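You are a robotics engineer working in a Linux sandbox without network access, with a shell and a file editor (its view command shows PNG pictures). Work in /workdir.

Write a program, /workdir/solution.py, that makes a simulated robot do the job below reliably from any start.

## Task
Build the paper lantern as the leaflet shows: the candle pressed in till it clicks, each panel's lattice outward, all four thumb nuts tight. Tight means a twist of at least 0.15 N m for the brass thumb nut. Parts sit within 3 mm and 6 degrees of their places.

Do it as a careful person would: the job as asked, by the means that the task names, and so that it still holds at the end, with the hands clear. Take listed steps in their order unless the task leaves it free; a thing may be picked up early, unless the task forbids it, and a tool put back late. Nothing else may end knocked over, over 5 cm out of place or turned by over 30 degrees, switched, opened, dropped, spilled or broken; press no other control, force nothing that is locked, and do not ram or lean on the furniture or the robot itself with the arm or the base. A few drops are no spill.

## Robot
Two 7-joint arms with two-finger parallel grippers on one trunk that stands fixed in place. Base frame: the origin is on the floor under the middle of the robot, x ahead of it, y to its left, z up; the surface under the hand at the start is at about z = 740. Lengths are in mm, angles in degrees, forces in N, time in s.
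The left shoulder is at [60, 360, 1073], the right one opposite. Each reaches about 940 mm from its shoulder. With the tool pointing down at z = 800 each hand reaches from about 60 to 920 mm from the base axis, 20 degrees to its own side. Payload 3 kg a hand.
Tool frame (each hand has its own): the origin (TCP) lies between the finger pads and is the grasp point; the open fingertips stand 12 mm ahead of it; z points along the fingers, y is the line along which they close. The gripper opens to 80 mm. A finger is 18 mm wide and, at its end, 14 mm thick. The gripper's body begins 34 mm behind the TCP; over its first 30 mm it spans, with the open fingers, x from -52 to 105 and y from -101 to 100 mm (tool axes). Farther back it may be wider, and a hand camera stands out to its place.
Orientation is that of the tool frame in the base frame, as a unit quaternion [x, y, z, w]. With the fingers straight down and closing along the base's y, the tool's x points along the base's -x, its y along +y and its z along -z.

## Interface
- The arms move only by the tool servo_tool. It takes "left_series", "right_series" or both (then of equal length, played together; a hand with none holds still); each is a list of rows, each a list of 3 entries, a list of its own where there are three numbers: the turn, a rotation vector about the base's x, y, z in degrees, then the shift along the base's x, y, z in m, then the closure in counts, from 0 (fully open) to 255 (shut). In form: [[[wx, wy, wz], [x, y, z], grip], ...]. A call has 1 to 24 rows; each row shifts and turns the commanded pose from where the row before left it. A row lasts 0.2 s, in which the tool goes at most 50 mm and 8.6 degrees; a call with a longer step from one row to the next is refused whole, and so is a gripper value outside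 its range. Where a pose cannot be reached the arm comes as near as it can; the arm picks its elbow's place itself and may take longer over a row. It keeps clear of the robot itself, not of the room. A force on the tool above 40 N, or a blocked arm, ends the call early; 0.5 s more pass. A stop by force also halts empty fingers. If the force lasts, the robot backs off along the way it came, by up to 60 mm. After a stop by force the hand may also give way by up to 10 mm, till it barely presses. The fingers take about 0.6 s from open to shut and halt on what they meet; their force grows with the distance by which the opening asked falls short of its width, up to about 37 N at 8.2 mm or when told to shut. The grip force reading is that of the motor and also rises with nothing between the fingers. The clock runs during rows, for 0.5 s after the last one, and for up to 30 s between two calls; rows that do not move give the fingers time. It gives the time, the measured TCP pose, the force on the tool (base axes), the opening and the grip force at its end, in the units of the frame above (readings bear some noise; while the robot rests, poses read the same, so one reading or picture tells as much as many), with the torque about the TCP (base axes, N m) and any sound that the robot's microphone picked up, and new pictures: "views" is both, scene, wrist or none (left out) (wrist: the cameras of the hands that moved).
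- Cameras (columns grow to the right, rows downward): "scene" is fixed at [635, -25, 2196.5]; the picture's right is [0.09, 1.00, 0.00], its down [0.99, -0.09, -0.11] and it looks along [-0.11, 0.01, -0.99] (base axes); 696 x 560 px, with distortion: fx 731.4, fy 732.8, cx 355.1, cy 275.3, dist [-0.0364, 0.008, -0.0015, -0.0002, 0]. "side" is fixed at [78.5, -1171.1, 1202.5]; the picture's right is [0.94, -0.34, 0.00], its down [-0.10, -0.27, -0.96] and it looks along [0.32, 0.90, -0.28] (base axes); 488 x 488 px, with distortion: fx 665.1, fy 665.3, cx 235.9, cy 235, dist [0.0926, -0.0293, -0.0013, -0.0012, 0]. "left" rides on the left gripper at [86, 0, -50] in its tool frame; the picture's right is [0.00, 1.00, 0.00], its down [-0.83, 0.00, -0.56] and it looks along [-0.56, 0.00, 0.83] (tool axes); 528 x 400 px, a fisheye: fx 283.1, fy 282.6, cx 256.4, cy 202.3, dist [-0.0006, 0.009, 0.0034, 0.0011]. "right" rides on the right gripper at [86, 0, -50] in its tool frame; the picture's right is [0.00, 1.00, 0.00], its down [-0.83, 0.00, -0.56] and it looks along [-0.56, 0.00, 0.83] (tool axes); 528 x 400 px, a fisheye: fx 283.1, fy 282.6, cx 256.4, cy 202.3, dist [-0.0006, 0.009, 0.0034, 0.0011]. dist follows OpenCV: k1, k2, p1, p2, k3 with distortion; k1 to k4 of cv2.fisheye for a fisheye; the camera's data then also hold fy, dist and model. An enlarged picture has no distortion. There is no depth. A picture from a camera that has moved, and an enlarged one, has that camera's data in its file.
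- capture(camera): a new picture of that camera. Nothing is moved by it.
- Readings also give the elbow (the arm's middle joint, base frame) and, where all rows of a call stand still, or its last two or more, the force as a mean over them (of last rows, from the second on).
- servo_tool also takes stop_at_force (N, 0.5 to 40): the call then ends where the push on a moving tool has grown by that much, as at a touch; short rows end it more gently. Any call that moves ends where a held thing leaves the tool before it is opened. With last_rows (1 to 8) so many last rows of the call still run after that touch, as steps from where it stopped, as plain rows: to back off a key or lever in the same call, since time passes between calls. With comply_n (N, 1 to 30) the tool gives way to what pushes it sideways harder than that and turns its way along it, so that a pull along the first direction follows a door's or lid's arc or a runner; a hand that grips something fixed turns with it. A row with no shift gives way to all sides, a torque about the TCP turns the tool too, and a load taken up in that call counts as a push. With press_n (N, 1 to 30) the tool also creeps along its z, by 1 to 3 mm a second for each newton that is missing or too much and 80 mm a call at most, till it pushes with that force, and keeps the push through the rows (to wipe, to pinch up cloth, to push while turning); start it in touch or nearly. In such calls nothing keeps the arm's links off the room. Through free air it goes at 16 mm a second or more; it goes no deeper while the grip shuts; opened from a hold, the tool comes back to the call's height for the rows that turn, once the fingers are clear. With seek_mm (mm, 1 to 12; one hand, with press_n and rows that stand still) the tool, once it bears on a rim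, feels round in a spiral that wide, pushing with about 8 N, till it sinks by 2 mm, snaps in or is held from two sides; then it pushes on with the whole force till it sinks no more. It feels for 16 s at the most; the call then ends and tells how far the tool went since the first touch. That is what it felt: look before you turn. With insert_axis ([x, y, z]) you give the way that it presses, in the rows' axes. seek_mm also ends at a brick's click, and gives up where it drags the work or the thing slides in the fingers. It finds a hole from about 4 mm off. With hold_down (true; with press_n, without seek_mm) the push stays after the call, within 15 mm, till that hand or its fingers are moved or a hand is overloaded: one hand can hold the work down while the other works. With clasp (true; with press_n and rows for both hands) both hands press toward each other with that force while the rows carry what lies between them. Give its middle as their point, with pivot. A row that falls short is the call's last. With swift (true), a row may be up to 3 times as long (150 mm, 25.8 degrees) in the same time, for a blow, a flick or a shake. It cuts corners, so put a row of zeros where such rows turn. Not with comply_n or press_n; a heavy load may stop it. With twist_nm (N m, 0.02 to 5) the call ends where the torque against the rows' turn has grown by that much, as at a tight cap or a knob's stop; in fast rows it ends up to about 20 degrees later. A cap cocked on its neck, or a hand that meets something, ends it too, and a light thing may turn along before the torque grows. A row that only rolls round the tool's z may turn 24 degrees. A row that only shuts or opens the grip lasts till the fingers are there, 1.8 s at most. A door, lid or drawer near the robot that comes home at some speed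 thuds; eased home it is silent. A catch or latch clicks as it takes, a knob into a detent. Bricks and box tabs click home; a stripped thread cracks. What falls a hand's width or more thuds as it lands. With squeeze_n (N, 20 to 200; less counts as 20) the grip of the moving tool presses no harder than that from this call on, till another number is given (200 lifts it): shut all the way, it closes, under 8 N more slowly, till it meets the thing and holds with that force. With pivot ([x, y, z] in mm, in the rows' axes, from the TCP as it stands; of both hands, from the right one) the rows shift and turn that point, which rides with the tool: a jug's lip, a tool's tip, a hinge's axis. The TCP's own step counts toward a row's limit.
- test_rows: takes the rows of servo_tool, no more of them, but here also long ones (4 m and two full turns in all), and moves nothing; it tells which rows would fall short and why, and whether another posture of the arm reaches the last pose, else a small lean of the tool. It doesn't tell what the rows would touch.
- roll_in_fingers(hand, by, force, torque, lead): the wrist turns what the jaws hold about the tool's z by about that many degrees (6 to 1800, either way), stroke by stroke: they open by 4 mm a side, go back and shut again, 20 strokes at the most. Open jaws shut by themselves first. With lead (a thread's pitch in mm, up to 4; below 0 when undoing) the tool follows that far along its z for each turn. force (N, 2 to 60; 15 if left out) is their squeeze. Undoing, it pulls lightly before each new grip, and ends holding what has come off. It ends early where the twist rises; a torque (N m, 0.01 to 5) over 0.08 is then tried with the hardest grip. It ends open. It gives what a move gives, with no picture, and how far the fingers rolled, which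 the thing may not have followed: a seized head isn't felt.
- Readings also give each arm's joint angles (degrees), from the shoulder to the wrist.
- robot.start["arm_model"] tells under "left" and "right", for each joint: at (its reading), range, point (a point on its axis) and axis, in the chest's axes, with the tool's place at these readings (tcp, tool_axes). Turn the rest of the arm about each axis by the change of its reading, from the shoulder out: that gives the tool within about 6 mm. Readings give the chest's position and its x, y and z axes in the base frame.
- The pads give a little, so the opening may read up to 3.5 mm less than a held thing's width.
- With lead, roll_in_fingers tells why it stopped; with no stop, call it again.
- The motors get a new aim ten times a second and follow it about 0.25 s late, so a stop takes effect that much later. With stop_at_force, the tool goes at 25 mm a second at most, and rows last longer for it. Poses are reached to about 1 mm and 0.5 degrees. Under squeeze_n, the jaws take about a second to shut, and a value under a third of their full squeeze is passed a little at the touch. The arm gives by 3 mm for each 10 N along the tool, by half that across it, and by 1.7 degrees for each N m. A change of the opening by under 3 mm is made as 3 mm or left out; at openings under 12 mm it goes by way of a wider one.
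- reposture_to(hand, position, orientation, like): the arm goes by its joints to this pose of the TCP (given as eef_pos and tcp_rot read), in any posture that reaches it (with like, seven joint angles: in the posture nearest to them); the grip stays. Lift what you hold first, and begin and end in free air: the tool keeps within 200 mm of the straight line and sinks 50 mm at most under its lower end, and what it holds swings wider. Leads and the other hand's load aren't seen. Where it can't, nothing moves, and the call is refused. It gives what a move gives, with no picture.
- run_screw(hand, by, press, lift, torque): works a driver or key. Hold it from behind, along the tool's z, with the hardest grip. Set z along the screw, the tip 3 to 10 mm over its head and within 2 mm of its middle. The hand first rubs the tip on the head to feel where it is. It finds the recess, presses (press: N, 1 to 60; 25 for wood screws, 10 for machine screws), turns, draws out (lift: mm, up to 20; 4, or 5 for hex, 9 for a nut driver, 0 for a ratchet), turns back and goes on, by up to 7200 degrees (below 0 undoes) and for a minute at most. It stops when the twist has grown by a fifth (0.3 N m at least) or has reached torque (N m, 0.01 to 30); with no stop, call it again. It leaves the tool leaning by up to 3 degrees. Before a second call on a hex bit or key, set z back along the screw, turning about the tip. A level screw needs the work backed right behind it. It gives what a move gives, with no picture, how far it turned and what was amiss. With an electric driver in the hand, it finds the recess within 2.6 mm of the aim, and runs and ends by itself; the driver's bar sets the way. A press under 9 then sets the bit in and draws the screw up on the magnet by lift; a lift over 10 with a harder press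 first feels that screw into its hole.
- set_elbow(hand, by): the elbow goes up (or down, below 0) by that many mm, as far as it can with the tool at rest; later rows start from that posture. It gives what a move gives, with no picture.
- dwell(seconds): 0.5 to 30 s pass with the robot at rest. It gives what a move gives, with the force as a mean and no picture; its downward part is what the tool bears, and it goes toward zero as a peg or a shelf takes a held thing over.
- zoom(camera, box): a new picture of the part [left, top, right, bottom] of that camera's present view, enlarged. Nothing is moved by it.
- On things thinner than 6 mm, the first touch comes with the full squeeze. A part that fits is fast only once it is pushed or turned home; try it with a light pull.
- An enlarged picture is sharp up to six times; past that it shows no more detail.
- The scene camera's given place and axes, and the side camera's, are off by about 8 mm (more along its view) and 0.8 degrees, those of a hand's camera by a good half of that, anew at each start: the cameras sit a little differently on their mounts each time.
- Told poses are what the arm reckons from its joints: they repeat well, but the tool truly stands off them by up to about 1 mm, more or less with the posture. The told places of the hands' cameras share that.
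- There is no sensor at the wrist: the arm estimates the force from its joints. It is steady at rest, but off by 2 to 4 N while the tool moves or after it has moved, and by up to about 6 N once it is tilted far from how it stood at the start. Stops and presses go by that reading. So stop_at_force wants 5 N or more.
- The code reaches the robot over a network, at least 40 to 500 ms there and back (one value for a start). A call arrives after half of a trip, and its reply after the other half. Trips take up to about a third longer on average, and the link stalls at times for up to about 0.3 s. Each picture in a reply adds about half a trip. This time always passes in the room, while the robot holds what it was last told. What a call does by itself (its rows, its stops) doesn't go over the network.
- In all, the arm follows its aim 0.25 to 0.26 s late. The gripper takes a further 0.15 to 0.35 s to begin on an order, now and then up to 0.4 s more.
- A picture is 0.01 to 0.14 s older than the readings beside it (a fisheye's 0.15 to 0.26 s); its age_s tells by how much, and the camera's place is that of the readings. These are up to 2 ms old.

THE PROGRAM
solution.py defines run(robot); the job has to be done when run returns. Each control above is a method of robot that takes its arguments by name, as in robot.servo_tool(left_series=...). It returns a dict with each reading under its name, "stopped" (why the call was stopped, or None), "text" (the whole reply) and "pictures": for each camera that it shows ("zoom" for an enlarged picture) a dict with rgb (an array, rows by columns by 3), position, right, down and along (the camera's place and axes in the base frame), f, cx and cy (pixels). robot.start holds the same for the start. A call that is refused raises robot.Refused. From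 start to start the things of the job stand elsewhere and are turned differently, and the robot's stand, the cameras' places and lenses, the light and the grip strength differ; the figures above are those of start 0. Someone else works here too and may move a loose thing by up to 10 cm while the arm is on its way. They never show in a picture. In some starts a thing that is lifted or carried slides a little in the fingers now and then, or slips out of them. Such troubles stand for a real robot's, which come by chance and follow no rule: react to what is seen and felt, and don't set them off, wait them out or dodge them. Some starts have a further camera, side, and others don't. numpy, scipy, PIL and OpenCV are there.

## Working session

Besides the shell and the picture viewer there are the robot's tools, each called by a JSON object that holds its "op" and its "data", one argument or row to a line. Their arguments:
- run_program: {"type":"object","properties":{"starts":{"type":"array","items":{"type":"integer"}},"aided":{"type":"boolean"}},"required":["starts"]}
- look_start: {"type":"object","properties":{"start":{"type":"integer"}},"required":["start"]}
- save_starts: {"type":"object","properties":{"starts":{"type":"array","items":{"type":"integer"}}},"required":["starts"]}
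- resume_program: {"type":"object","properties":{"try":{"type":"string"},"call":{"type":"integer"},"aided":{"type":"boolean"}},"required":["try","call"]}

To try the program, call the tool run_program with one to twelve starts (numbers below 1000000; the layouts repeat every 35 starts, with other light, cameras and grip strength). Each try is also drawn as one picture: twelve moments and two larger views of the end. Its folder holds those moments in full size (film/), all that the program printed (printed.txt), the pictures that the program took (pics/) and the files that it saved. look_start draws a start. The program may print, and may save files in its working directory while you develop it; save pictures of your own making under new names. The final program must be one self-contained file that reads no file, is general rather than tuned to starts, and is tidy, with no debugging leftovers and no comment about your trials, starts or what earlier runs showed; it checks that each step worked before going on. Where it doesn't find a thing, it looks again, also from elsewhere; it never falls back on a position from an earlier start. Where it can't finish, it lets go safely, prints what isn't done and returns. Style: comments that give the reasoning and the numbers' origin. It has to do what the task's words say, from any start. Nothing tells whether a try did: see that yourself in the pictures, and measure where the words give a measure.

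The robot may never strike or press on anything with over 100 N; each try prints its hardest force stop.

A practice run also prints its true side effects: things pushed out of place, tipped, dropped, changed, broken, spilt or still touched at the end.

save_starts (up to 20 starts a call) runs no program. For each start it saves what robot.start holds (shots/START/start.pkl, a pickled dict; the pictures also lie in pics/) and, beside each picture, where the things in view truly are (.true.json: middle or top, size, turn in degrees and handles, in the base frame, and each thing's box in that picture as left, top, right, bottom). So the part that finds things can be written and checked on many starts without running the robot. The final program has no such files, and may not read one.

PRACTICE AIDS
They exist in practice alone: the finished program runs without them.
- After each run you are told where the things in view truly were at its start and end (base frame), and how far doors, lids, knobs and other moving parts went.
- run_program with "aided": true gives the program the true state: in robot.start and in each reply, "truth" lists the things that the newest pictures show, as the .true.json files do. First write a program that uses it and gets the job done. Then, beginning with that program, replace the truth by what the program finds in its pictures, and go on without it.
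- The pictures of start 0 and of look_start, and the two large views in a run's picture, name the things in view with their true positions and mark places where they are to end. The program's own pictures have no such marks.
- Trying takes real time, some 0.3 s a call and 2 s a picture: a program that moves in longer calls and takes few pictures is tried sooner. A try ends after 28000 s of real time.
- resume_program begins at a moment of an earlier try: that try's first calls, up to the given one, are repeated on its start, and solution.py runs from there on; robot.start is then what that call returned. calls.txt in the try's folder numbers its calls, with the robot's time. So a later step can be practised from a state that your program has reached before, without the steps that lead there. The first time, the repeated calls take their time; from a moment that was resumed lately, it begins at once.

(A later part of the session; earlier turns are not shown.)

View /tmp/o.png

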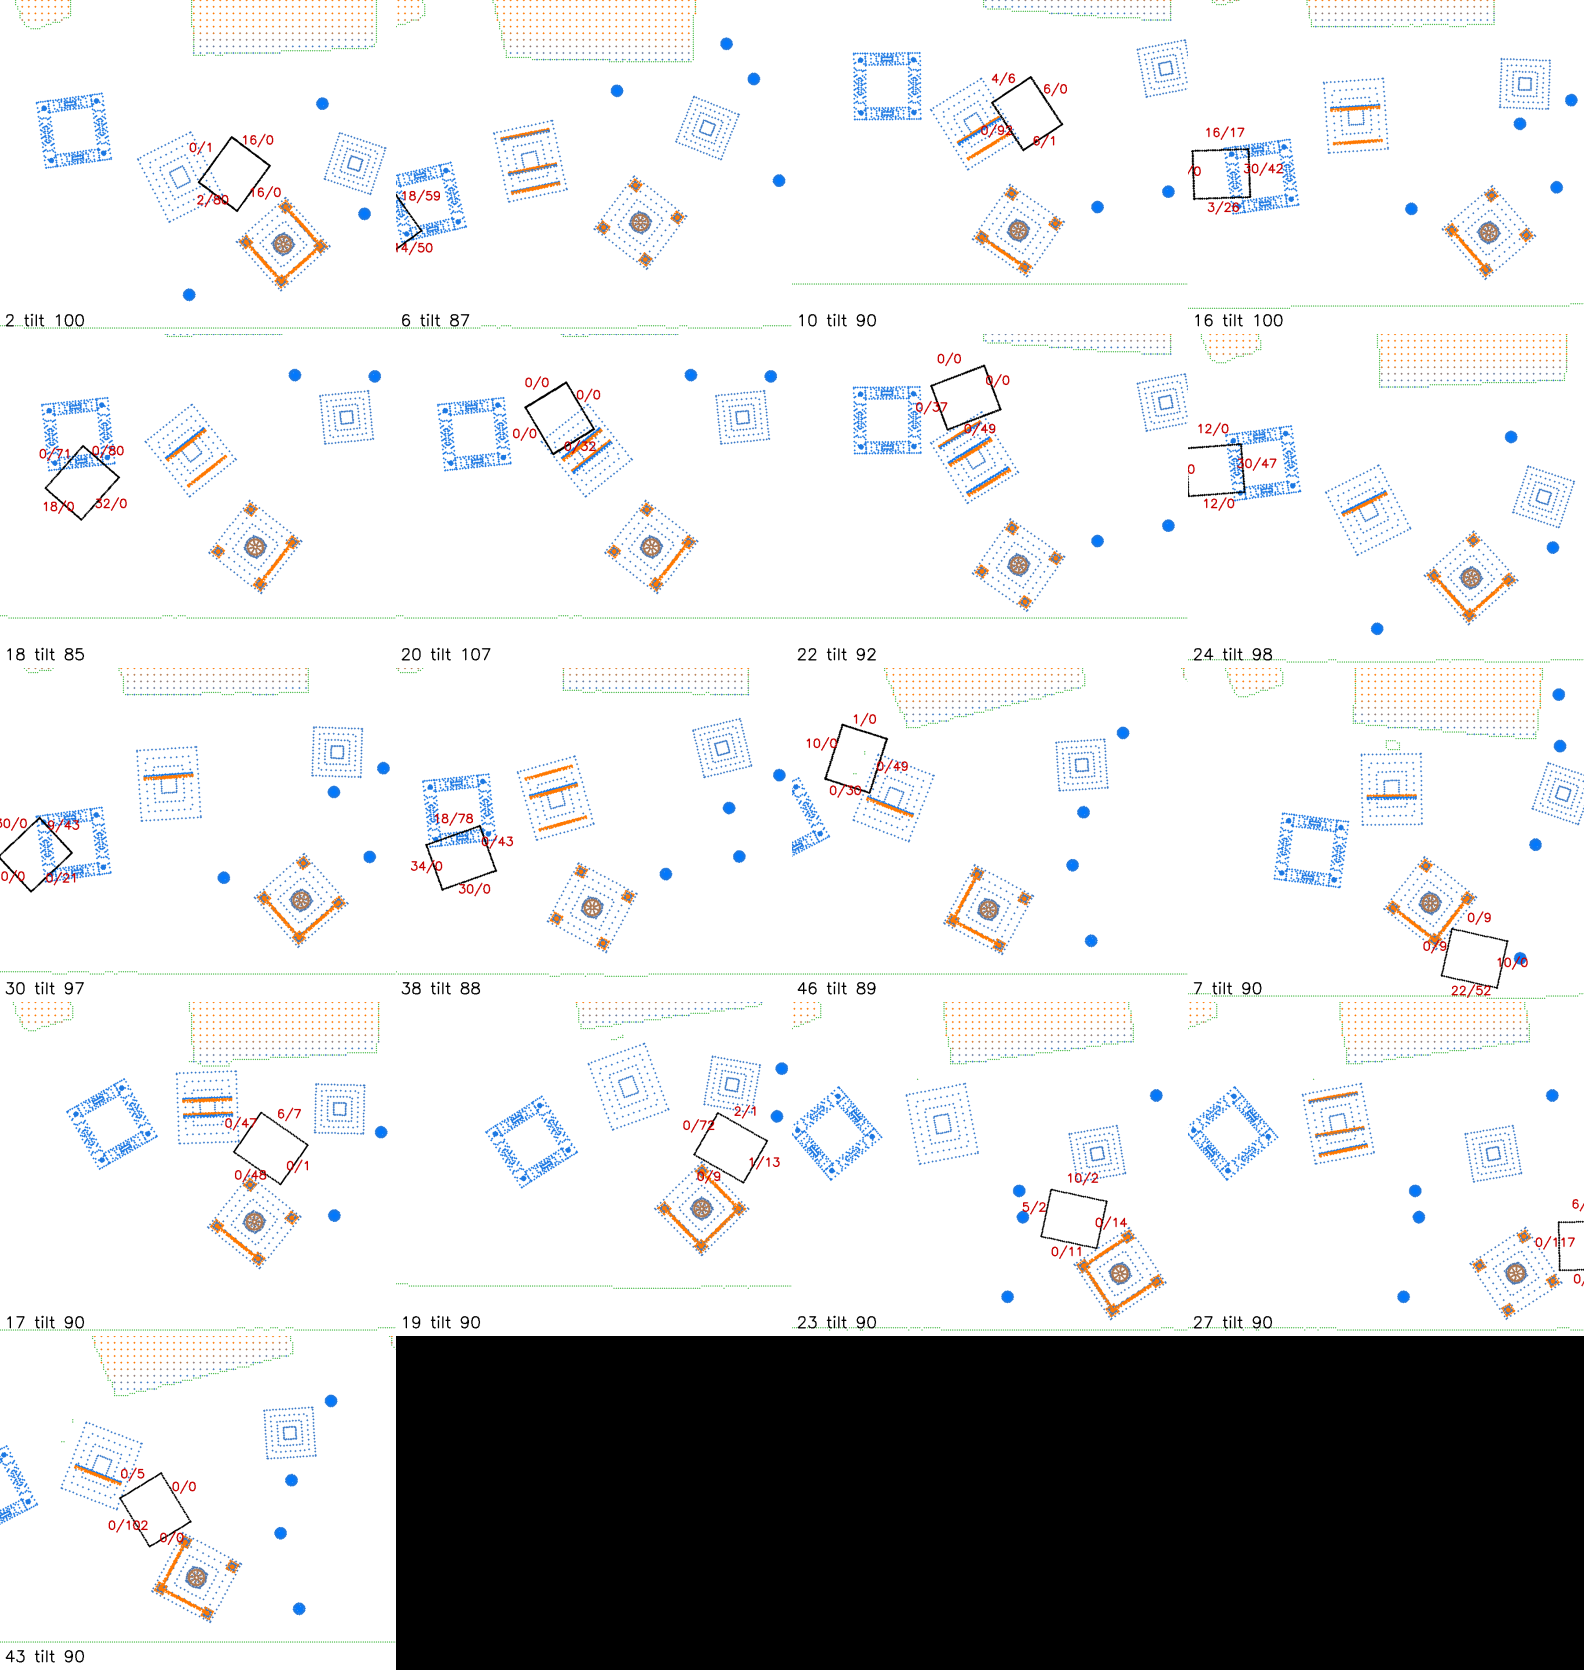

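```bash
cd /workdir && ls && wc -l src/* && cat src/h_flat.py
```

```text
build.py
cam.py
dev.py
devlayer.py
e1.py
e10.py
e11.py
e12.py
e13.py
e2.py
e20.py
e21.py
e22.py
e23.py
e24.py
e3.py
e30.py
e4.py
e5.py
e6.py
e7.py
e8.py
e9.py
ed.py
exp.py
explib.py
final_a.py
final_b.py
go.sh
leaf.pkl
lg.sh
lib0.py
m.png
m2.png
mont.py
o1.txt
p178.pkl
pics
runs
shots
solution.py
src
src_ctx10
src_ctx11
src_ctx12
src_ctx13
src_ctx14
src_ctx15
src_ctx16
src_ctx17
src_ctx5
src_ctx7
src_ctx8
src_ctx9
st.sh
start0
sv.py
t1.py
t_178.py
t_acc.py
t_acs.py
t_cal.py
t_cal2.py
t_cal3.py
t_cl.py
t_cov.py
t_cov2.py
t_cov3.py
t_cs.py
t_d2.py
t_d3.py
t_d4.py
t_dbg.py
t_e.py
t_fd.py
t_fing.py
t_fing2.py
t_fl.py
t_g128.py
t_h.py
t_lat.py
t_lat2.py
t_lat3.py
t_lay.py
t_leaf.py
t_lo.py
t_mc.py
t_miss.py
t_n.py
t_nut.py
t_p161.py
t_pan.py
t_plan.py
t_reach.py
t_srch.py
t_st.py
t_survey.py
t_sv.py
t_sym.py
t_tips.py
t_told.py
t_unused.py
t_x.py
truth.py
tw.py
view
x_adapt.py
x_resume.py
x_scoop.py
x_survey.py
x_told.py
   230 src/a_geometry.py
   153 src/b_camera.py
   328 src/c_vision.py
   267 src/d_arm.py
   214 src/e_plan.py
   423 src/f_bench.py
   655 src/g_job.py
   203 src/h_flat.py
   356 src/i_lantern.py
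  2829 total
# ---------------------------------------------------------------------------------------------
# Picking up a panel that lies flat
# ---------------------------------------------------------------------------------------------
# It is wider than the fingers open. So it is shoved over the table till a short edge lies at
# something that can back it. One fingertip then pushes the opposite edge, swings it up by friction,
# and lets it tip back onto the other finger.
# A patch is the level pose under a panel's middle, with its x along the panel's length.

HALF_PANEL = np.array([PANEL_HEIGHT / 2, 54.5])
SHOVE_OPENING = 40.0
SHOVE_RADIUS = 90.0   # before fingers that far apart, a panel follows curves of 60 mm and more
DRIVE = 13.0          # how far the backing is driven off
SCOOP_GRIPS = grips(4.5, [(x, 0, PANEL_HEIGHT - 15) for x in both_ways(15)], (0, 180), [0])


def swing(angle, slack=0.0):
    """The pushing fingertip's outer edge, as seen from the backing, with the panel at this angle.
    To keep the edge under load, the backing is driven off while the panel is still low, fastest
    at first, where the joints change their way and may hang back by a millimetre. Later the panel's
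    foot sticks, and the arm's give provides the push. Rolled early, the tip mostly gets under the
    edge, which is safer still; the other finger just clears the table for that."""
    foot = -np.interp(angle, (0, 4, 8, 30), (3, 6, 8, DRIVE))
    length = np.interp(angle, (0, 45), (PANEL_HEIGHT, PANEL_HEIGHT - 2.5))
    edge = apply(pose(foot, pitch=-angle), (length + slack, 0, 1.1))
    return pose(*edge, pitch=np.interp(angle, (0, 20, 50, 68), (0, 30, 32, 45)))


# The swing; the fingertip, 14 mm thick, draws back and off the edge; the fingers go to where they grip.
SCOOP = [swing(angle) for angle in range(0, 77, 4)] + [
    swing(76, 8), swing(76, 8) @ pose(-15), pose(-DRIVE, pitch=38) @ pose(-14 - SHOVE_OPENING / 2, 0, PANEL_HEIGHT - 29)]


def patch_of(panel):
    across, along = panel.pose[:3, 0], panel.pose[:3, 2]
    yaw = np.degrees(np.arctan2(along[1], along[0]) if abs(along[2]) < abs(across[2]) else np.arctan2(across[0], -across[1]))
    return pose(*panel.middle()[:2], TABLE, yaw)


def shoves(patch, edge, points):
    """The ways (lists of patches) in which a panel can be shoved past these points by this edge:
    round a curve and then straight on. One that lies on something must not get farther onto it."""
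    start, half = patch @ pose(yaw=edge), (HALF_PANEL if edge % 180 == 0 else HALF_PANEL[::-1]) - 1.5

    def overlaps(T, runs):
        x, y, _ = apply(inverse(T), points).T
        return (np.abs(x[np.abs(y) < half[1], None] - runs) < half[0]).sum(0)

    most, runs, back = 1.2 * overlaps(start, [0])[0], np.arange(0, 250, 8), pose(yaw=-edge)
    for side in (-1, 1):
        centre, curve = pose(y=side * SHOVE_RADIUS), []
        for turn in range(0, 61, 5):
            curve.append(start @ centre @ pose(yaw=side * turn) @ inverse(centre))
            counts = overlaps(curve[-1], runs)
            free = np.cumprod(counts <= most).sum()
            if not free:
                break
            way = [T @ back for T in curve + [curve[-1] @ pose(run) for run in runs[1:free]]]
            for k in {0, 5, 11, 18, free - 1} if turn or side > 0 else []:
                if k < free and counts[k] == 0 and k + turn > 0:
                    yield way[:len(curve) + k]


def scoop_ways(patch, backing):
    """The tool's way for each grip whose pad is opposite to where the panel meets the backing."""
    for end in (0, 180):
        x, y, _ = apply(inverse(patch @ pose(yaw=end)), backing).T
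        ahead = (np.abs(y) < HALF_PANEL[1]) & (x > 0)
        nearest = x[ahead].min(initial=1e3)
        if nearest < HALF_PANEL[0] + 12:
            met, foot = -y[ahead & (x < nearest + 2)], patch @ pose(yaw=end) @ pose(nearest, yaw=180)
            for grip in SCOOP_GRIPS:
                if met.min() - 6 < grip.place[0, 3] < met.max() + 6:
                    hold = pose(14 + SHOVE_OPENING / 2, 0, 12 - grip.place[2, 3], 90) @ grip.place
                    yield grip, [foot @ T @ hold for T in (pose(nearest + HALF_PANEL[0] + 6, 0, 1.1), *SCOOP)]


class Scooper(Fitter):
    def __init__(self, robot):
        super().__init__(robot)
        self.panels_sorted = False   # whether it is known which face of each bears the lattice

    def has_room(self, arm, way, obstacles):
        """For a hand that goes this way and then rises."""
        return (column_room(arm, way[-1], SHOVE_OPENING, obstacles) > 1
                and all(arm.reaches(T) and room(arm, T, SHOVE_OPENING, obstacles) > 1 for T in way[::max(1, len(way) // 6)]))

    def backings(self):
        """The friction that lifts the panel's edge grows with the push that its backing withstands.
        So the lantern is best and the frame too light. The stand must end within 50 mm of where it was."""
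        return [self.base] + [stand for stand in self.of_kind("panel stand") if distance(stand.pose, stand.home) < 28]

    def scoop_for(self, panel, patch, backing, holds, obstacles):
        """The arm, grip and way that scoop a panel up from this patch, or None. holds: the arms and
        grips with which it can be set down again."""
        options = [(self.tried.count((arm, panel, grip)) + grip.cost + abs(arm.wrist_turn(way[0]) + 45) / 200, arm, grip, way)
                   for grip, way in scoop_ways(patch, backing) for arm in self.arms if (arm, grip) in holds]
        return next(((arm, grip, way) for _, arm, grip, way in sorted(options, key=lambda option: option[0])
                     if self.has_room(arm, way[:1], obstacles) and self.has_room(arm, way, obstacles)), None)

    def pushers(self, patch, surface, edge, obstacles):
        """With which arm, from where, and at which place over the patch the tool can shove by this
        edge. The hand may lean over the panel; leaning back, the fingertips would climb onto it. They
        stay low, or else over what the edge lies on; a panel that slopes meets leaning fingers early."""
        x, _, z = apply(pose(yaw=-edge), surface).T
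        heights = sorted({round(max(z[x < x.mean()].min() - 1.5, 2.6), 1), round(z[x < x.min() + 5].min() + 2.6, 1)})
        arms, ahead, body = self.arms[::-self.nearest_arm(patch).side], patch @ pose(yaw=edge), apply(patch, surface)
        for height, lean, offset, yaw, arm in product(heights, (0, 15, 30), (0, -18, 18), (180, 0), arms):
            for short in range(0, 21, 4):
                place = pose(x.min() - short, offset, height, pitch=lean) @ tool(-9.5, 0, 10.5, yaw)
                start = ahead @ pose(-5) @ place
                if room(arm, start, SHOVE_OPENING, body) > 0:
                    if self.has_room(arm, [start], obstacles):
                        yield arm, start, pose(yaw=edge) @ place
                    break

    def first_shove(self, panel, can_scoop, obstacles):
        """Of up to three shoves after which the panel can be scooped up: the arm, its way, and the
        patch where the first ends; or None. The search goes on from the patches that lie most freely."""
        start = patch_of(panel)
        points = np.r_[obstacles, grid_at(TABLE)[ndimage.binary_dilation(self.table) & ~self.table]]
        points = points[np.linalg.norm(points[:, :2] - start[:2, 3], axis=1) < 550]
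        flat = np.array([(*HALF_PANEL * corner, 0) for corner in CORNERS])

        def shove_for(patches, pushers):
            ways = ((arm, [first] + [patch @ place for patch in patches]) for arm, first, place in pushers)
            return next(((arm, way, patches[-1]) for arm, way in ways if self.has_room(arm, way, obstacles)), None)

        states, seen = [(start, apply(inverse(start) @ panel.pose, panel.edge_points), None)], set()
        for left in (2, 1, 0):
            moves = []
            for (patch, surface, first), edge in product(states, (0, 90, 180, 270)):
                ways = list(shoves(patch, edge, points))
                shared = tee(self.pushers(patch, surface, edge, obstacles), len(ways))   # worked out only when needed
                moves += [(patches, pushers, first) for patches, pushers in zip(ways, shared)]
            for patches, pushers, first in sorted(moves, key=lambda move: len(move[0])):
                shove = can_scoop(patches[-1]) and shove_for(patches, pushers)
                if shove:
                    return first or shove
            states = []
            for patches, pushers, first in sorted(moves, key=lambda move: -cdist([move[0][-1][:3, 3]], points).min()):
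                key = (*np.round(patches[-1][:2, 3] / 35), round(yaw_of(patches[-1]) / 25))
                shove = len(states) < 15 * left and key not in seen and shove_for(patches, pushers)
                if shove:
                    seen.add(key)
                    states.append((patches[-1], flat, first or shove))
        return None

    def skim(self, arm, way, gap):
        """Feels for the table, then goes the way with the fingertips that far over it; tells whether
        it came to its end."""
        self.use(arm).open_to(SHOVE_OPENING)
        self.go(arm, arm.pulled_in(raised(way[0], 45)))
        arm.steer_to(raised(way[0], 14), tolerance=0.7)
        rise = max(arm.sink_to(raised(way[0], -4), 6) - 4 + gap, -2.5)
        if rise > 3:
            return False
        way = [arm.aim] + [raised(T, rise) for T in way]
        return not arm.follow([T for a, b in zip(way, way[1:]) for T in line(a, b, 5)], stop_at_force=25)

    def stand_panel_up(self, panel):
        """Into a slot of its stand, or one shove nearer to that."""
        self.panels_sorted = False
        if tilt_of(panel.pose) > 90:   # it is the same either end up
            panel.place = panel.place @ pose(z=PANEL_HEIGHT, pitch=180)
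        if tilt_of(panel.pose) < 55:
            with suppress(NoWay):
                self.carry([panel], GRIPS["panel"], self.spare_seats)
                return
        obstacles = self.obstacles(panel)
        holds = {(arm, grip): seat for arm in self.arms for grip in SCOOP_GRIPS for seat in self.spare_seats(arm, panel)
                 if column_room(arm, seat.pose @ grip.place, grip.opening, obstacles) > 0}
        for backing in self.backings():
            foot = self.surfaces([backing])
            can_scoop = partial(self.scoop_for, panel, backing=foot[foot[:, 2] < TABLE + 4], holds=holds, obstacles=obstacles)
            scoop = None if panel.aloft or tilt_of(panel.pose) < 55 else can_scoop(patch_of(panel))
            if scoop:
                return self.scoop_up(panel, *scoop, holds[scoop[:2]], backing)
            shove = self.first_shove(panel, can_scoop, obstacles)
            if shove:
                return self.shove(panel, *shove)
        raise NoWay("the fallen panel can't be got at")

    def shove(self, panel, arm, way, end):
        self.miss(panel)
        panel.place = pose(*end[:2, 3])
        self.skim(arm, way, 1.2)
        arm.travel(line(arm.aim, pose(*-4 * unit(way[-1][:3, 3] - way[-2][:3, 3])) @ arm.aim))

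    def scoop_up(self, panel, arm, grip, way, seat, backing):
        self.tried.append((arm, panel, grip))
        self.miss(panel)
        if self.skim(arm, way, -0.6):
            backing.pose = pose(*0.7 * DRIVE * unit((way[1] - way[0])[:3, 3])) @ backing.pose
            arm.open_to(0, squeeze_n=200)
        if not 2.5 < arm.opening < grip.width + 3.5:
            arm.open_to(SHOVE_OPENING)
            raise Setback("the fallen panel did not come up")
        panel.holder, panel.place, panel.aloft = arm.hand, inverse(grip.place), False
        self.grip, self.origin, panel.seats = grip, seat, [seat]
        arm.travel(line(arm.aim, arm.aim @ pose(z=-25), 8))
        self.find_again(arm, backing)
        self.put(arm, panel, seat)
        self.release(arm, panel, seat)
```

```bash
cd /workdir && cat src/i_lantern.py
```

```text
# ---------------------------------------------------------------------------------------------
# The leaflet's steps
# ---------------------------------------------------------------------------------------------

CANDLE_SEAT = 32.5   # the cup's floor, over the table
FRAME_SEAT = BASE_TOP + POST_LENGTH
NUT_SEAT = FRAME_SEAT + FRAME_THICKNESS
TIGHT = 0.15         # N m, as the task asks
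ROLLED_TIGHT = 0.25  # where rolling is to stop


class Detour(Exception):
    """A part has been moved or turned to where it can be taken; the step begins anew."""


class Lantern(Scooper):
    def __init__(self, robot):
        super().__init__(robot)
        self.fitted, self.strokes_left = [], 4

    def loose(self, kind):
        return [thing for thing in self.of_kind(kind) if thing not in self.fitted]

    def fit_part(self, things, places):
        """Takes one of these parts to a vacant place; gives the arm, which still holds it, the part and its seat."""
        kind = things[0].kind
        try:
            arm, thing, seat = self.take(things, GRIPS[kind], self.vacant(kind, places, self.base))
        except NoWay:
            self.rearrange(things)
            raise Detour from None
        try:
            self.put(arm, thing, seat)
        except Misfit:
            for post in self.posts_at(seat) if kind != "nut" else []:
                self.straighten(post)
            raise
        return arm, thing, seat

    def straighten(self, post):
        """A post that has been pushed aside can stay wedged in its socket, at a lean of 3 to 5 degrees.
        Fingers that shut on its stud, one way and then across, bring it upright."""
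        post.settle()
        arm = self.use(self.nearest_arm(post.pose))
        arm.open_to(40)
        on_stud = [post.pose @ tool(0, 0, POST_LENGTH + 16, yaw) for yaw in (0, 90, 180, 270)]
        for target in sorted(on_stud, key=lambda T: abs(arm.wrist_turn(T) + 45))[:2]:
            self.go(arm, raised(target, 35))
            arm.steer_to(raised(target, 22), tolerance=0.6)
            arm.sink_to(target, 6)
            arm.open_to(0)
            arm.open_to(40)
            self.rise(arm, 35)

    def rearrange(self, things):
        """Brings one of these parts a step nearer to where and how it can be taken for fitting."""
        kind = things[0].kind
        upright = [thing for thing in things if tilt_of(thing.pose) < 45]
        if (self.count("post") and distance(self.base.pose, self.work_spot) > 40
                and all(thing.holder or distance(thing.pose, self.work_spot) > 190 for thing in things)):
            self.drag(self.base, (self.work_spot - self.base.pose)[:3, 3])
        elif kind in ("post", "panel"):
            for thing in things:   # how they lean is measured anew on the next approach
                thing.settle()
            self.carry(things, GRIPS[kind], lambda arm, thing: [   # nearer to the robot, more grips reach
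                seat for seat in self.spare_seats(arm, thing) if seat.pose[0, 3] < thing.pose[0, 3] - 15])
        else:
            try:
                if kind == "nut" and not upright:
                    self.tip_up(things[0])
                else:
                    self.move_aside(upright or things[:1])
            except NoWay:
                self.draw_lantern_off((upright or things)[0])

    def finish(self, arm, thing, seat):
        """Lets go. A picture, from here or else from another side, then has to show the part in its
        seat, well within the task's 3 mm and 6 degrees. A nut goes where its stud leans."""
        self.release(arm, thing, seat)
        for turn in (None, -60, 40):
            if turn == 40:   # the lantern may have been shifted
                self.find_again(arm, self.base)
            if turn is not None:
                self.go(arm, arm.lookout(thing.middle(), turn, 1020, 120))
            if (self.inspect(arm, thing) and distance(thing.pose, seat.pose) < (5 if thing.kind == "nut" else 2.5)
                    and np.linalg.norm(turn_between(thing.pose, seat.pose)) < 5):
                self.fitted.append(thing)
                return
        self.miss(thing)
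        raise Setback(f"the {thing.kind} is not seen in its place")

    def clear_work_spot(self, kinds, radius):
        """Moves such parts away that lie this near to it; gives one that can't be moved, if any."""
        for thing in self.things:
            if thing.kind in kinds and distance(thing.pose, self.work_spot) < radius + 20 * (thing.kind == "candle"):
                try:
                    self.move_aside([thing])
                except NoWay:
                    return thing
        return None

    def place_base(self):
        """The base is carried to where there is room to build on it."""
        stuck = []
        while not stuck or stuck[-1] is not None:
            self.work_spot = self.choose_work_spot(stuck)
            stuck.append(self.clear_work_spot(("nut", "candle"), 125))
            if stuck[-1] in stuck[:-1]:
                raise Setback("there is no room for the lantern")
        arm, *_ = self.carry([self.base], GRIPS["base"], lambda arm, thing: [Seat(self.work_spot)])
        if not self.inspect(arm, self.base):
            self.find_again(arm, self.base)
        for arm in sorted(self.arms, key=lambda other: other is not arm):
            self.calibrate(self.use(arm))
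        self.fitted.append(self.base)
        self.clear_work_spot(("nut",), 175)   # beside the finished lantern the hand would have no room

    def fit_candle(self):
        candle, = self.of_kind("candle")
        if tilt_of(candle.pose) > 45:
            arm = self.use(self.nearest_arm(candle.pose))
            # From right over its middle both ends are in sight, if the hand leans back; far away,
            # the camera gets there with the hand turned round.
            turns = (0, -90, 80) if distance(candle.pose, pose(*arm.shoulder)) < 700 else (-180, -140, -195)
            turn = self.look_over(arm, candle, wick_turn, [(turn, 975, 0, -15) for turn in turns])
            candle.pose = candle.pose @ pose(z=CANDLE_LENGTH / 2, roll=turn) @ pose(z=-CANDLE_LENGTH / 2)
        if candle.holder is None:
            arm, _, seat = self.fit_part([candle], [pose(z=CANDLE_SEAT, yaw=yaw) for yaw in ALL_ROUND])
            self.release(arm, candle, seat)
        self.press_candle(self.use(self.nearest_arm(candle.pose)), candle)

    def press_candle(self, arm, candle):
        """With the fingertips, which stay apart for the wick, harder each time till it clicks."""
        arm.open_to(10)
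        self.go(arm, arm.lookout(candle.middle(), 0, TABLE + CANDLE_SEAT + CANDLE_LENGTH + 50))
        if not self.inspect(arm, candle):
            self.miss(candle)
            raise Setback("the candle is not seen in its cup")
        if not any(other.clicked for other in self.arms):
            top = apply(candle.pose, (0, 0, CANDLE_LENGTH))
            touch = tool(*top[:2], top[2] + 12, tool_yaw(arm.aim))
            arm.steer_to(raised(touch, 10), tolerance=1)
            for force, slow in ((18, 30), (26, 30), (34, 30), (34, 0)):
                if not arm.clicked:
                    arm.sink_to(raised(touch, -16), force, slow)
            self.rise(arm, 50)
            if not arm.clicked:
                raise Setback("the candle did not click")
        candle.settle()
        self.fitted.append(candle)

    def stand_post_up(self, post):
        try:
            self.carry([post], UPRIGHTING, self.spare_seats)
        except NoWay:
            self.move_aside([post], UPRIGHTING)

    def standing(self, kind, stand_up):
        """The posts or panels that stand ready. One that has fallen is stood up first, as it may lie
        in the way. If it can't be got at, the others go before it, which may make room."""
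        ready = [thing for thing in self.loose(kind) if thing.holder]
        for thing in self.loose(kind):
            if thing not in ready:
                try:
                    stand_up(thing)
                except NoWay:
                    if ready and not thing.aloft:
                        continue
                    self.draw_lantern_off(thing)
                raise Detour
        return ready

    def fit_post(self):
        posts = self.standing("post", self.stand_post_up)
        for nut in self.of_kind("nut") if len(self.loose("post")) == 1 else []:   # with the stand empty, there is most room
            if self.strokes_left and self.access(nut) < 3:
                self.strokes_left -= 1
                with suppress(NoWay):
                    self.rake(nut, *posts)
                    raise Detour
        self.finish(*self.fit_part(posts, SOCKETS))

    def sort_out_panels(self):
        """Sees which face of each panel bears the lattice, from before the stand."""
        stand, *panels = self.group(self.of_kind("panel stand")[0])
        arm = self.use(self.nearest_arm(stand.pose))
        self.go(arm, arm.lookout(stand.middle(), 0, 1050, 240))
        view = arm.zoom(np.concatenate([thing.corners() for thing in panels or [stand]]))
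        seen = self.measure([view], stand)
        # A view is judged with the poses that were measured in it.
        turns = [lattice_turn([view], panel, self.things) if seen else None for panel in panels]
        for panel, turn in zip(panels, turns):
            if turn is None:
                turn = self.look_over(arm, panel, lattice_turn, [(turn, 1020, 200) for turn in (-50, 50, -100)])
            panel.turn_round(turn)
        self.panels_sorted = True

    def fit_panel(self):
        panels = self.standing("panel", self.stand_panel_up)
        if not self.panels_sorted:
            self.sort_out_panels()
        self.finish(*self.fit_part(panels, [pose(yaw=90 * k) @ pose(0, -PITCH, BASE_TOP) for k in range(4)]))

    def fit_frame(self):
        self.finish(*self.fit_part(self.loose("frame"), [pose(z=FRAME_SEAT, yaw=90 * k) for k in range(4)]))

    def fit_nut(self):
        """A nut that has caught its thread is never lifted again: it would pull the post out."""
        if not self.loose("nut"):
            self.overview = self.look_around()
            self.add(Thing("nut", pose(z=TABLE)))
        nut = next((nut for nut in self.loose("nut") if nut.holder is self.base), None)
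        if nut is None:
            places = [pose(PITCH * i, PITCH * j, NUT_SEAT, yaw) for i, j in CORNERS for yaw in (0, 120, 240)]
            arm, nut, seat = self.fit_part(self.loose("nut"), places)
            nut.sit(seat)
        else:
            arm, seat = self.use(self.nearest_arm(nut.pose)), Seat(nut.home, self.base)
            over = tool(*nut.pose[:2, 3], TABLE + NUT_SEAT + 40, arm.heading(nut.pose))
            arm.open_to(40)
            self.go(arm, over)
            arm.sink_to(raised(over, -20), 6)
        self.tighten(arm, nut)
        self.finish(arm, nut, seat)

    def tighten(self, arm, nut):
        """The nut stands five turns over the frame, and the fingers slip a little as they roll it.
        Rolling doesn't feel a nut that is tight already, so the twist is measured whenever it may be."""
        for turns in range(2, 16, 2):
            stopped = arm.roll(720, ROLLED_TIGHT)
            if "nothing" in stopped:
                self.miss(nut)
                raise Lost("the nut has left its stud")
            self.centre_on(arm, nut, max(6.5 - turns, 0))
            if (stopped or turns >= 6) and self.bears_twist(arm, nut):
                return
        raise Setback("the nut doesn't get tight")

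    def centre_on(self, arm, nut, height):
        """The hand drifts as it rolls, may shift the lantern, and may end half a turn round. This
        brings it back over the nut, which should be about that high over the frame, down to where
        the nut will end, and to where the last joint has room for a stroke."""
        frame, = self.of_kind("frame")
        nut.place = raised(pose(*nut.place[:2, 3], NUT_SEAT), height)
        start = self.base.place, nut.place
        unknowns = [(self.base, (1.5, 1.5, 0, 0, 0, 0.3)), (nut, (1, 1, 2, 0, 0, 0))]
        if fit([arm.zoom(nut.corners(), 30)], unknowns, self.things, 5, [nut, frame])[0] < SEEN:
            self.base.place, nut.place = start
        target = tool(*nut.pose[:2, 3], TABLE + NUT_SEAT + 16, arm.heading(nut.pose) + 40 - 45 * arm.side)
        arm.open_to(self.grip.opening)
        arm.travel(arm.across(arm.aim, target, np.zeros(2)))
        arm.steer_to(target, tolerance=0.6)

    def bears_twist(self, arm, nut):
        """Turns the nut on with the hardest grip, under which the pads slip at about 0.3 N m. The
        joints' own friction is taken out by the same turn in the air. A loose nut reads 0.05 N m
        or less; in between, it is tried again."""
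        for count in range(4):
            if count:
                self.centre_on(arm, nut, 0)
            in_air = arm.twist_in_steps(7)
            arm.open_to(0, squeeze_n=200)
            twist = arm.twist_in_steps(11) - in_air
            arm.open_to(self.grip.opening)
            if not 0.06 < twist < TIGHT:
                break
        return twist >= TIGHT

    def build(self):
        self.attempt(self.survey, lambda: self.surveyed, 3)
        self.attempt(self.make_way, lambda: self.way_made, 4)
        for kind, count, step in (("base", 1, self.place_base), ("candle", 1, self.fit_candle),
                                  ("post", 4, self.fit_post), ("panel", 4, self.fit_panel),
                                  ("frame", 1, self.fit_frame), ("nut", 4, self.fit_nut)):
            self.attempt(step, lambda: self.count(kind) == count, 3 * count + 6)

    def count(self, kind):
        return sum(thing.kind == kind for thing in self.fitted)

    def attempt(self, step, done, tries):
        while not done():
            if tries <= 0:
                raise GiveUp("a step failed again and again")
            try:
                self.free_hands()
                step()
            except Detour:
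                tries -= 0.25
            except (Setback, self.robot.Refused) as setback:
                print("Setback:", setback)
                tries -= 1

    def free_hands(self):
        """After a setback: finds what has been dropped, puts back what is held, and rises clear."""
        for arm in self.arms:
            thing = self.load(arm)
            if thing is not None and not self.holds(arm):
                self.miss(thing)
                arm.open_to(self.grip.opening)
            elif thing is not None:
                self.rise_clear(arm)
                self.put(arm, thing, self.origin)
                self.release(arm, thing, self.origin)
            elif arm.closure == 255:
                arm.open_to(min(arm.opening + 14, 80))
            self.rise_clear(arm)
        self.ease_arms()
        for thing in self.missing():
            if not self.look_for(thing):
                raise GiveUp(f"the {thing.kind} that has fallen is not to be seen")
            self.ease_arms()

    def ease_arms(self):
        """While the hands are empty: unwinding an arm takes it high up, and its load with it."""
        for arm in self.arms:
            if arm.wound_up():
                self.park(arm)

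    def let_go(self, arm):
        """What is still held is lowered onto a free patch of the table and left there."""
        thing = self.load(arm)
        if thing is not None and self.holds(arm):
            self.rise_clear(arm)
            edge, low, tall = self.clearance(thing)
            reach = np.linalg.norm(GRID - arm.shoulder[:2], axis=-1)
            merit = np.min([edge, low, tall - 40, reach - 300, 750 - reach], 0)
            self.go(arm, pose(*GRID[np.unravel_index(merit.argmax(), merit.shape)] - thing.middle()[:2]) @ arm.aim)
            arm.sink_to(raised(arm.aim, TABLE - 5 - thing.corners()[:, 2].min()), 6)
            arm.open_to(self.grip.opening)
        if thing is not None:
            thing.hand_to(None)

    def leave(self):
        for arm in self.arms:
            try:
                self.let_go(arm)
                self.rise_clear(arm)
                self.park(arm)
            except (Setback, self.robot.Refused) as setback:
                print("Setback:", setback)

    def report(self):
        missing = [f"{count - self.count(kind)} of {count} {name}" for kind, count, name in
                   (("candle", 1, "candle"), ("post", 4, "posts"), ("panel", 4, "panels"), ("frame", 1, "top frame"),
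                    ("nut", 4, "thumb nuts")) if self.count(kind) < count]
        print("Not done, left to fit: " + ", ".join(missing) if missing else "The lantern is built.")


def run(robot):
    lantern = Lantern(robot)
    try:
        lantern.build()
    except (GiveUp, Setback, robot.Refused) as reason:
        print("Giving up:", reason)
    lantern.leave()
    lantern.report()
```

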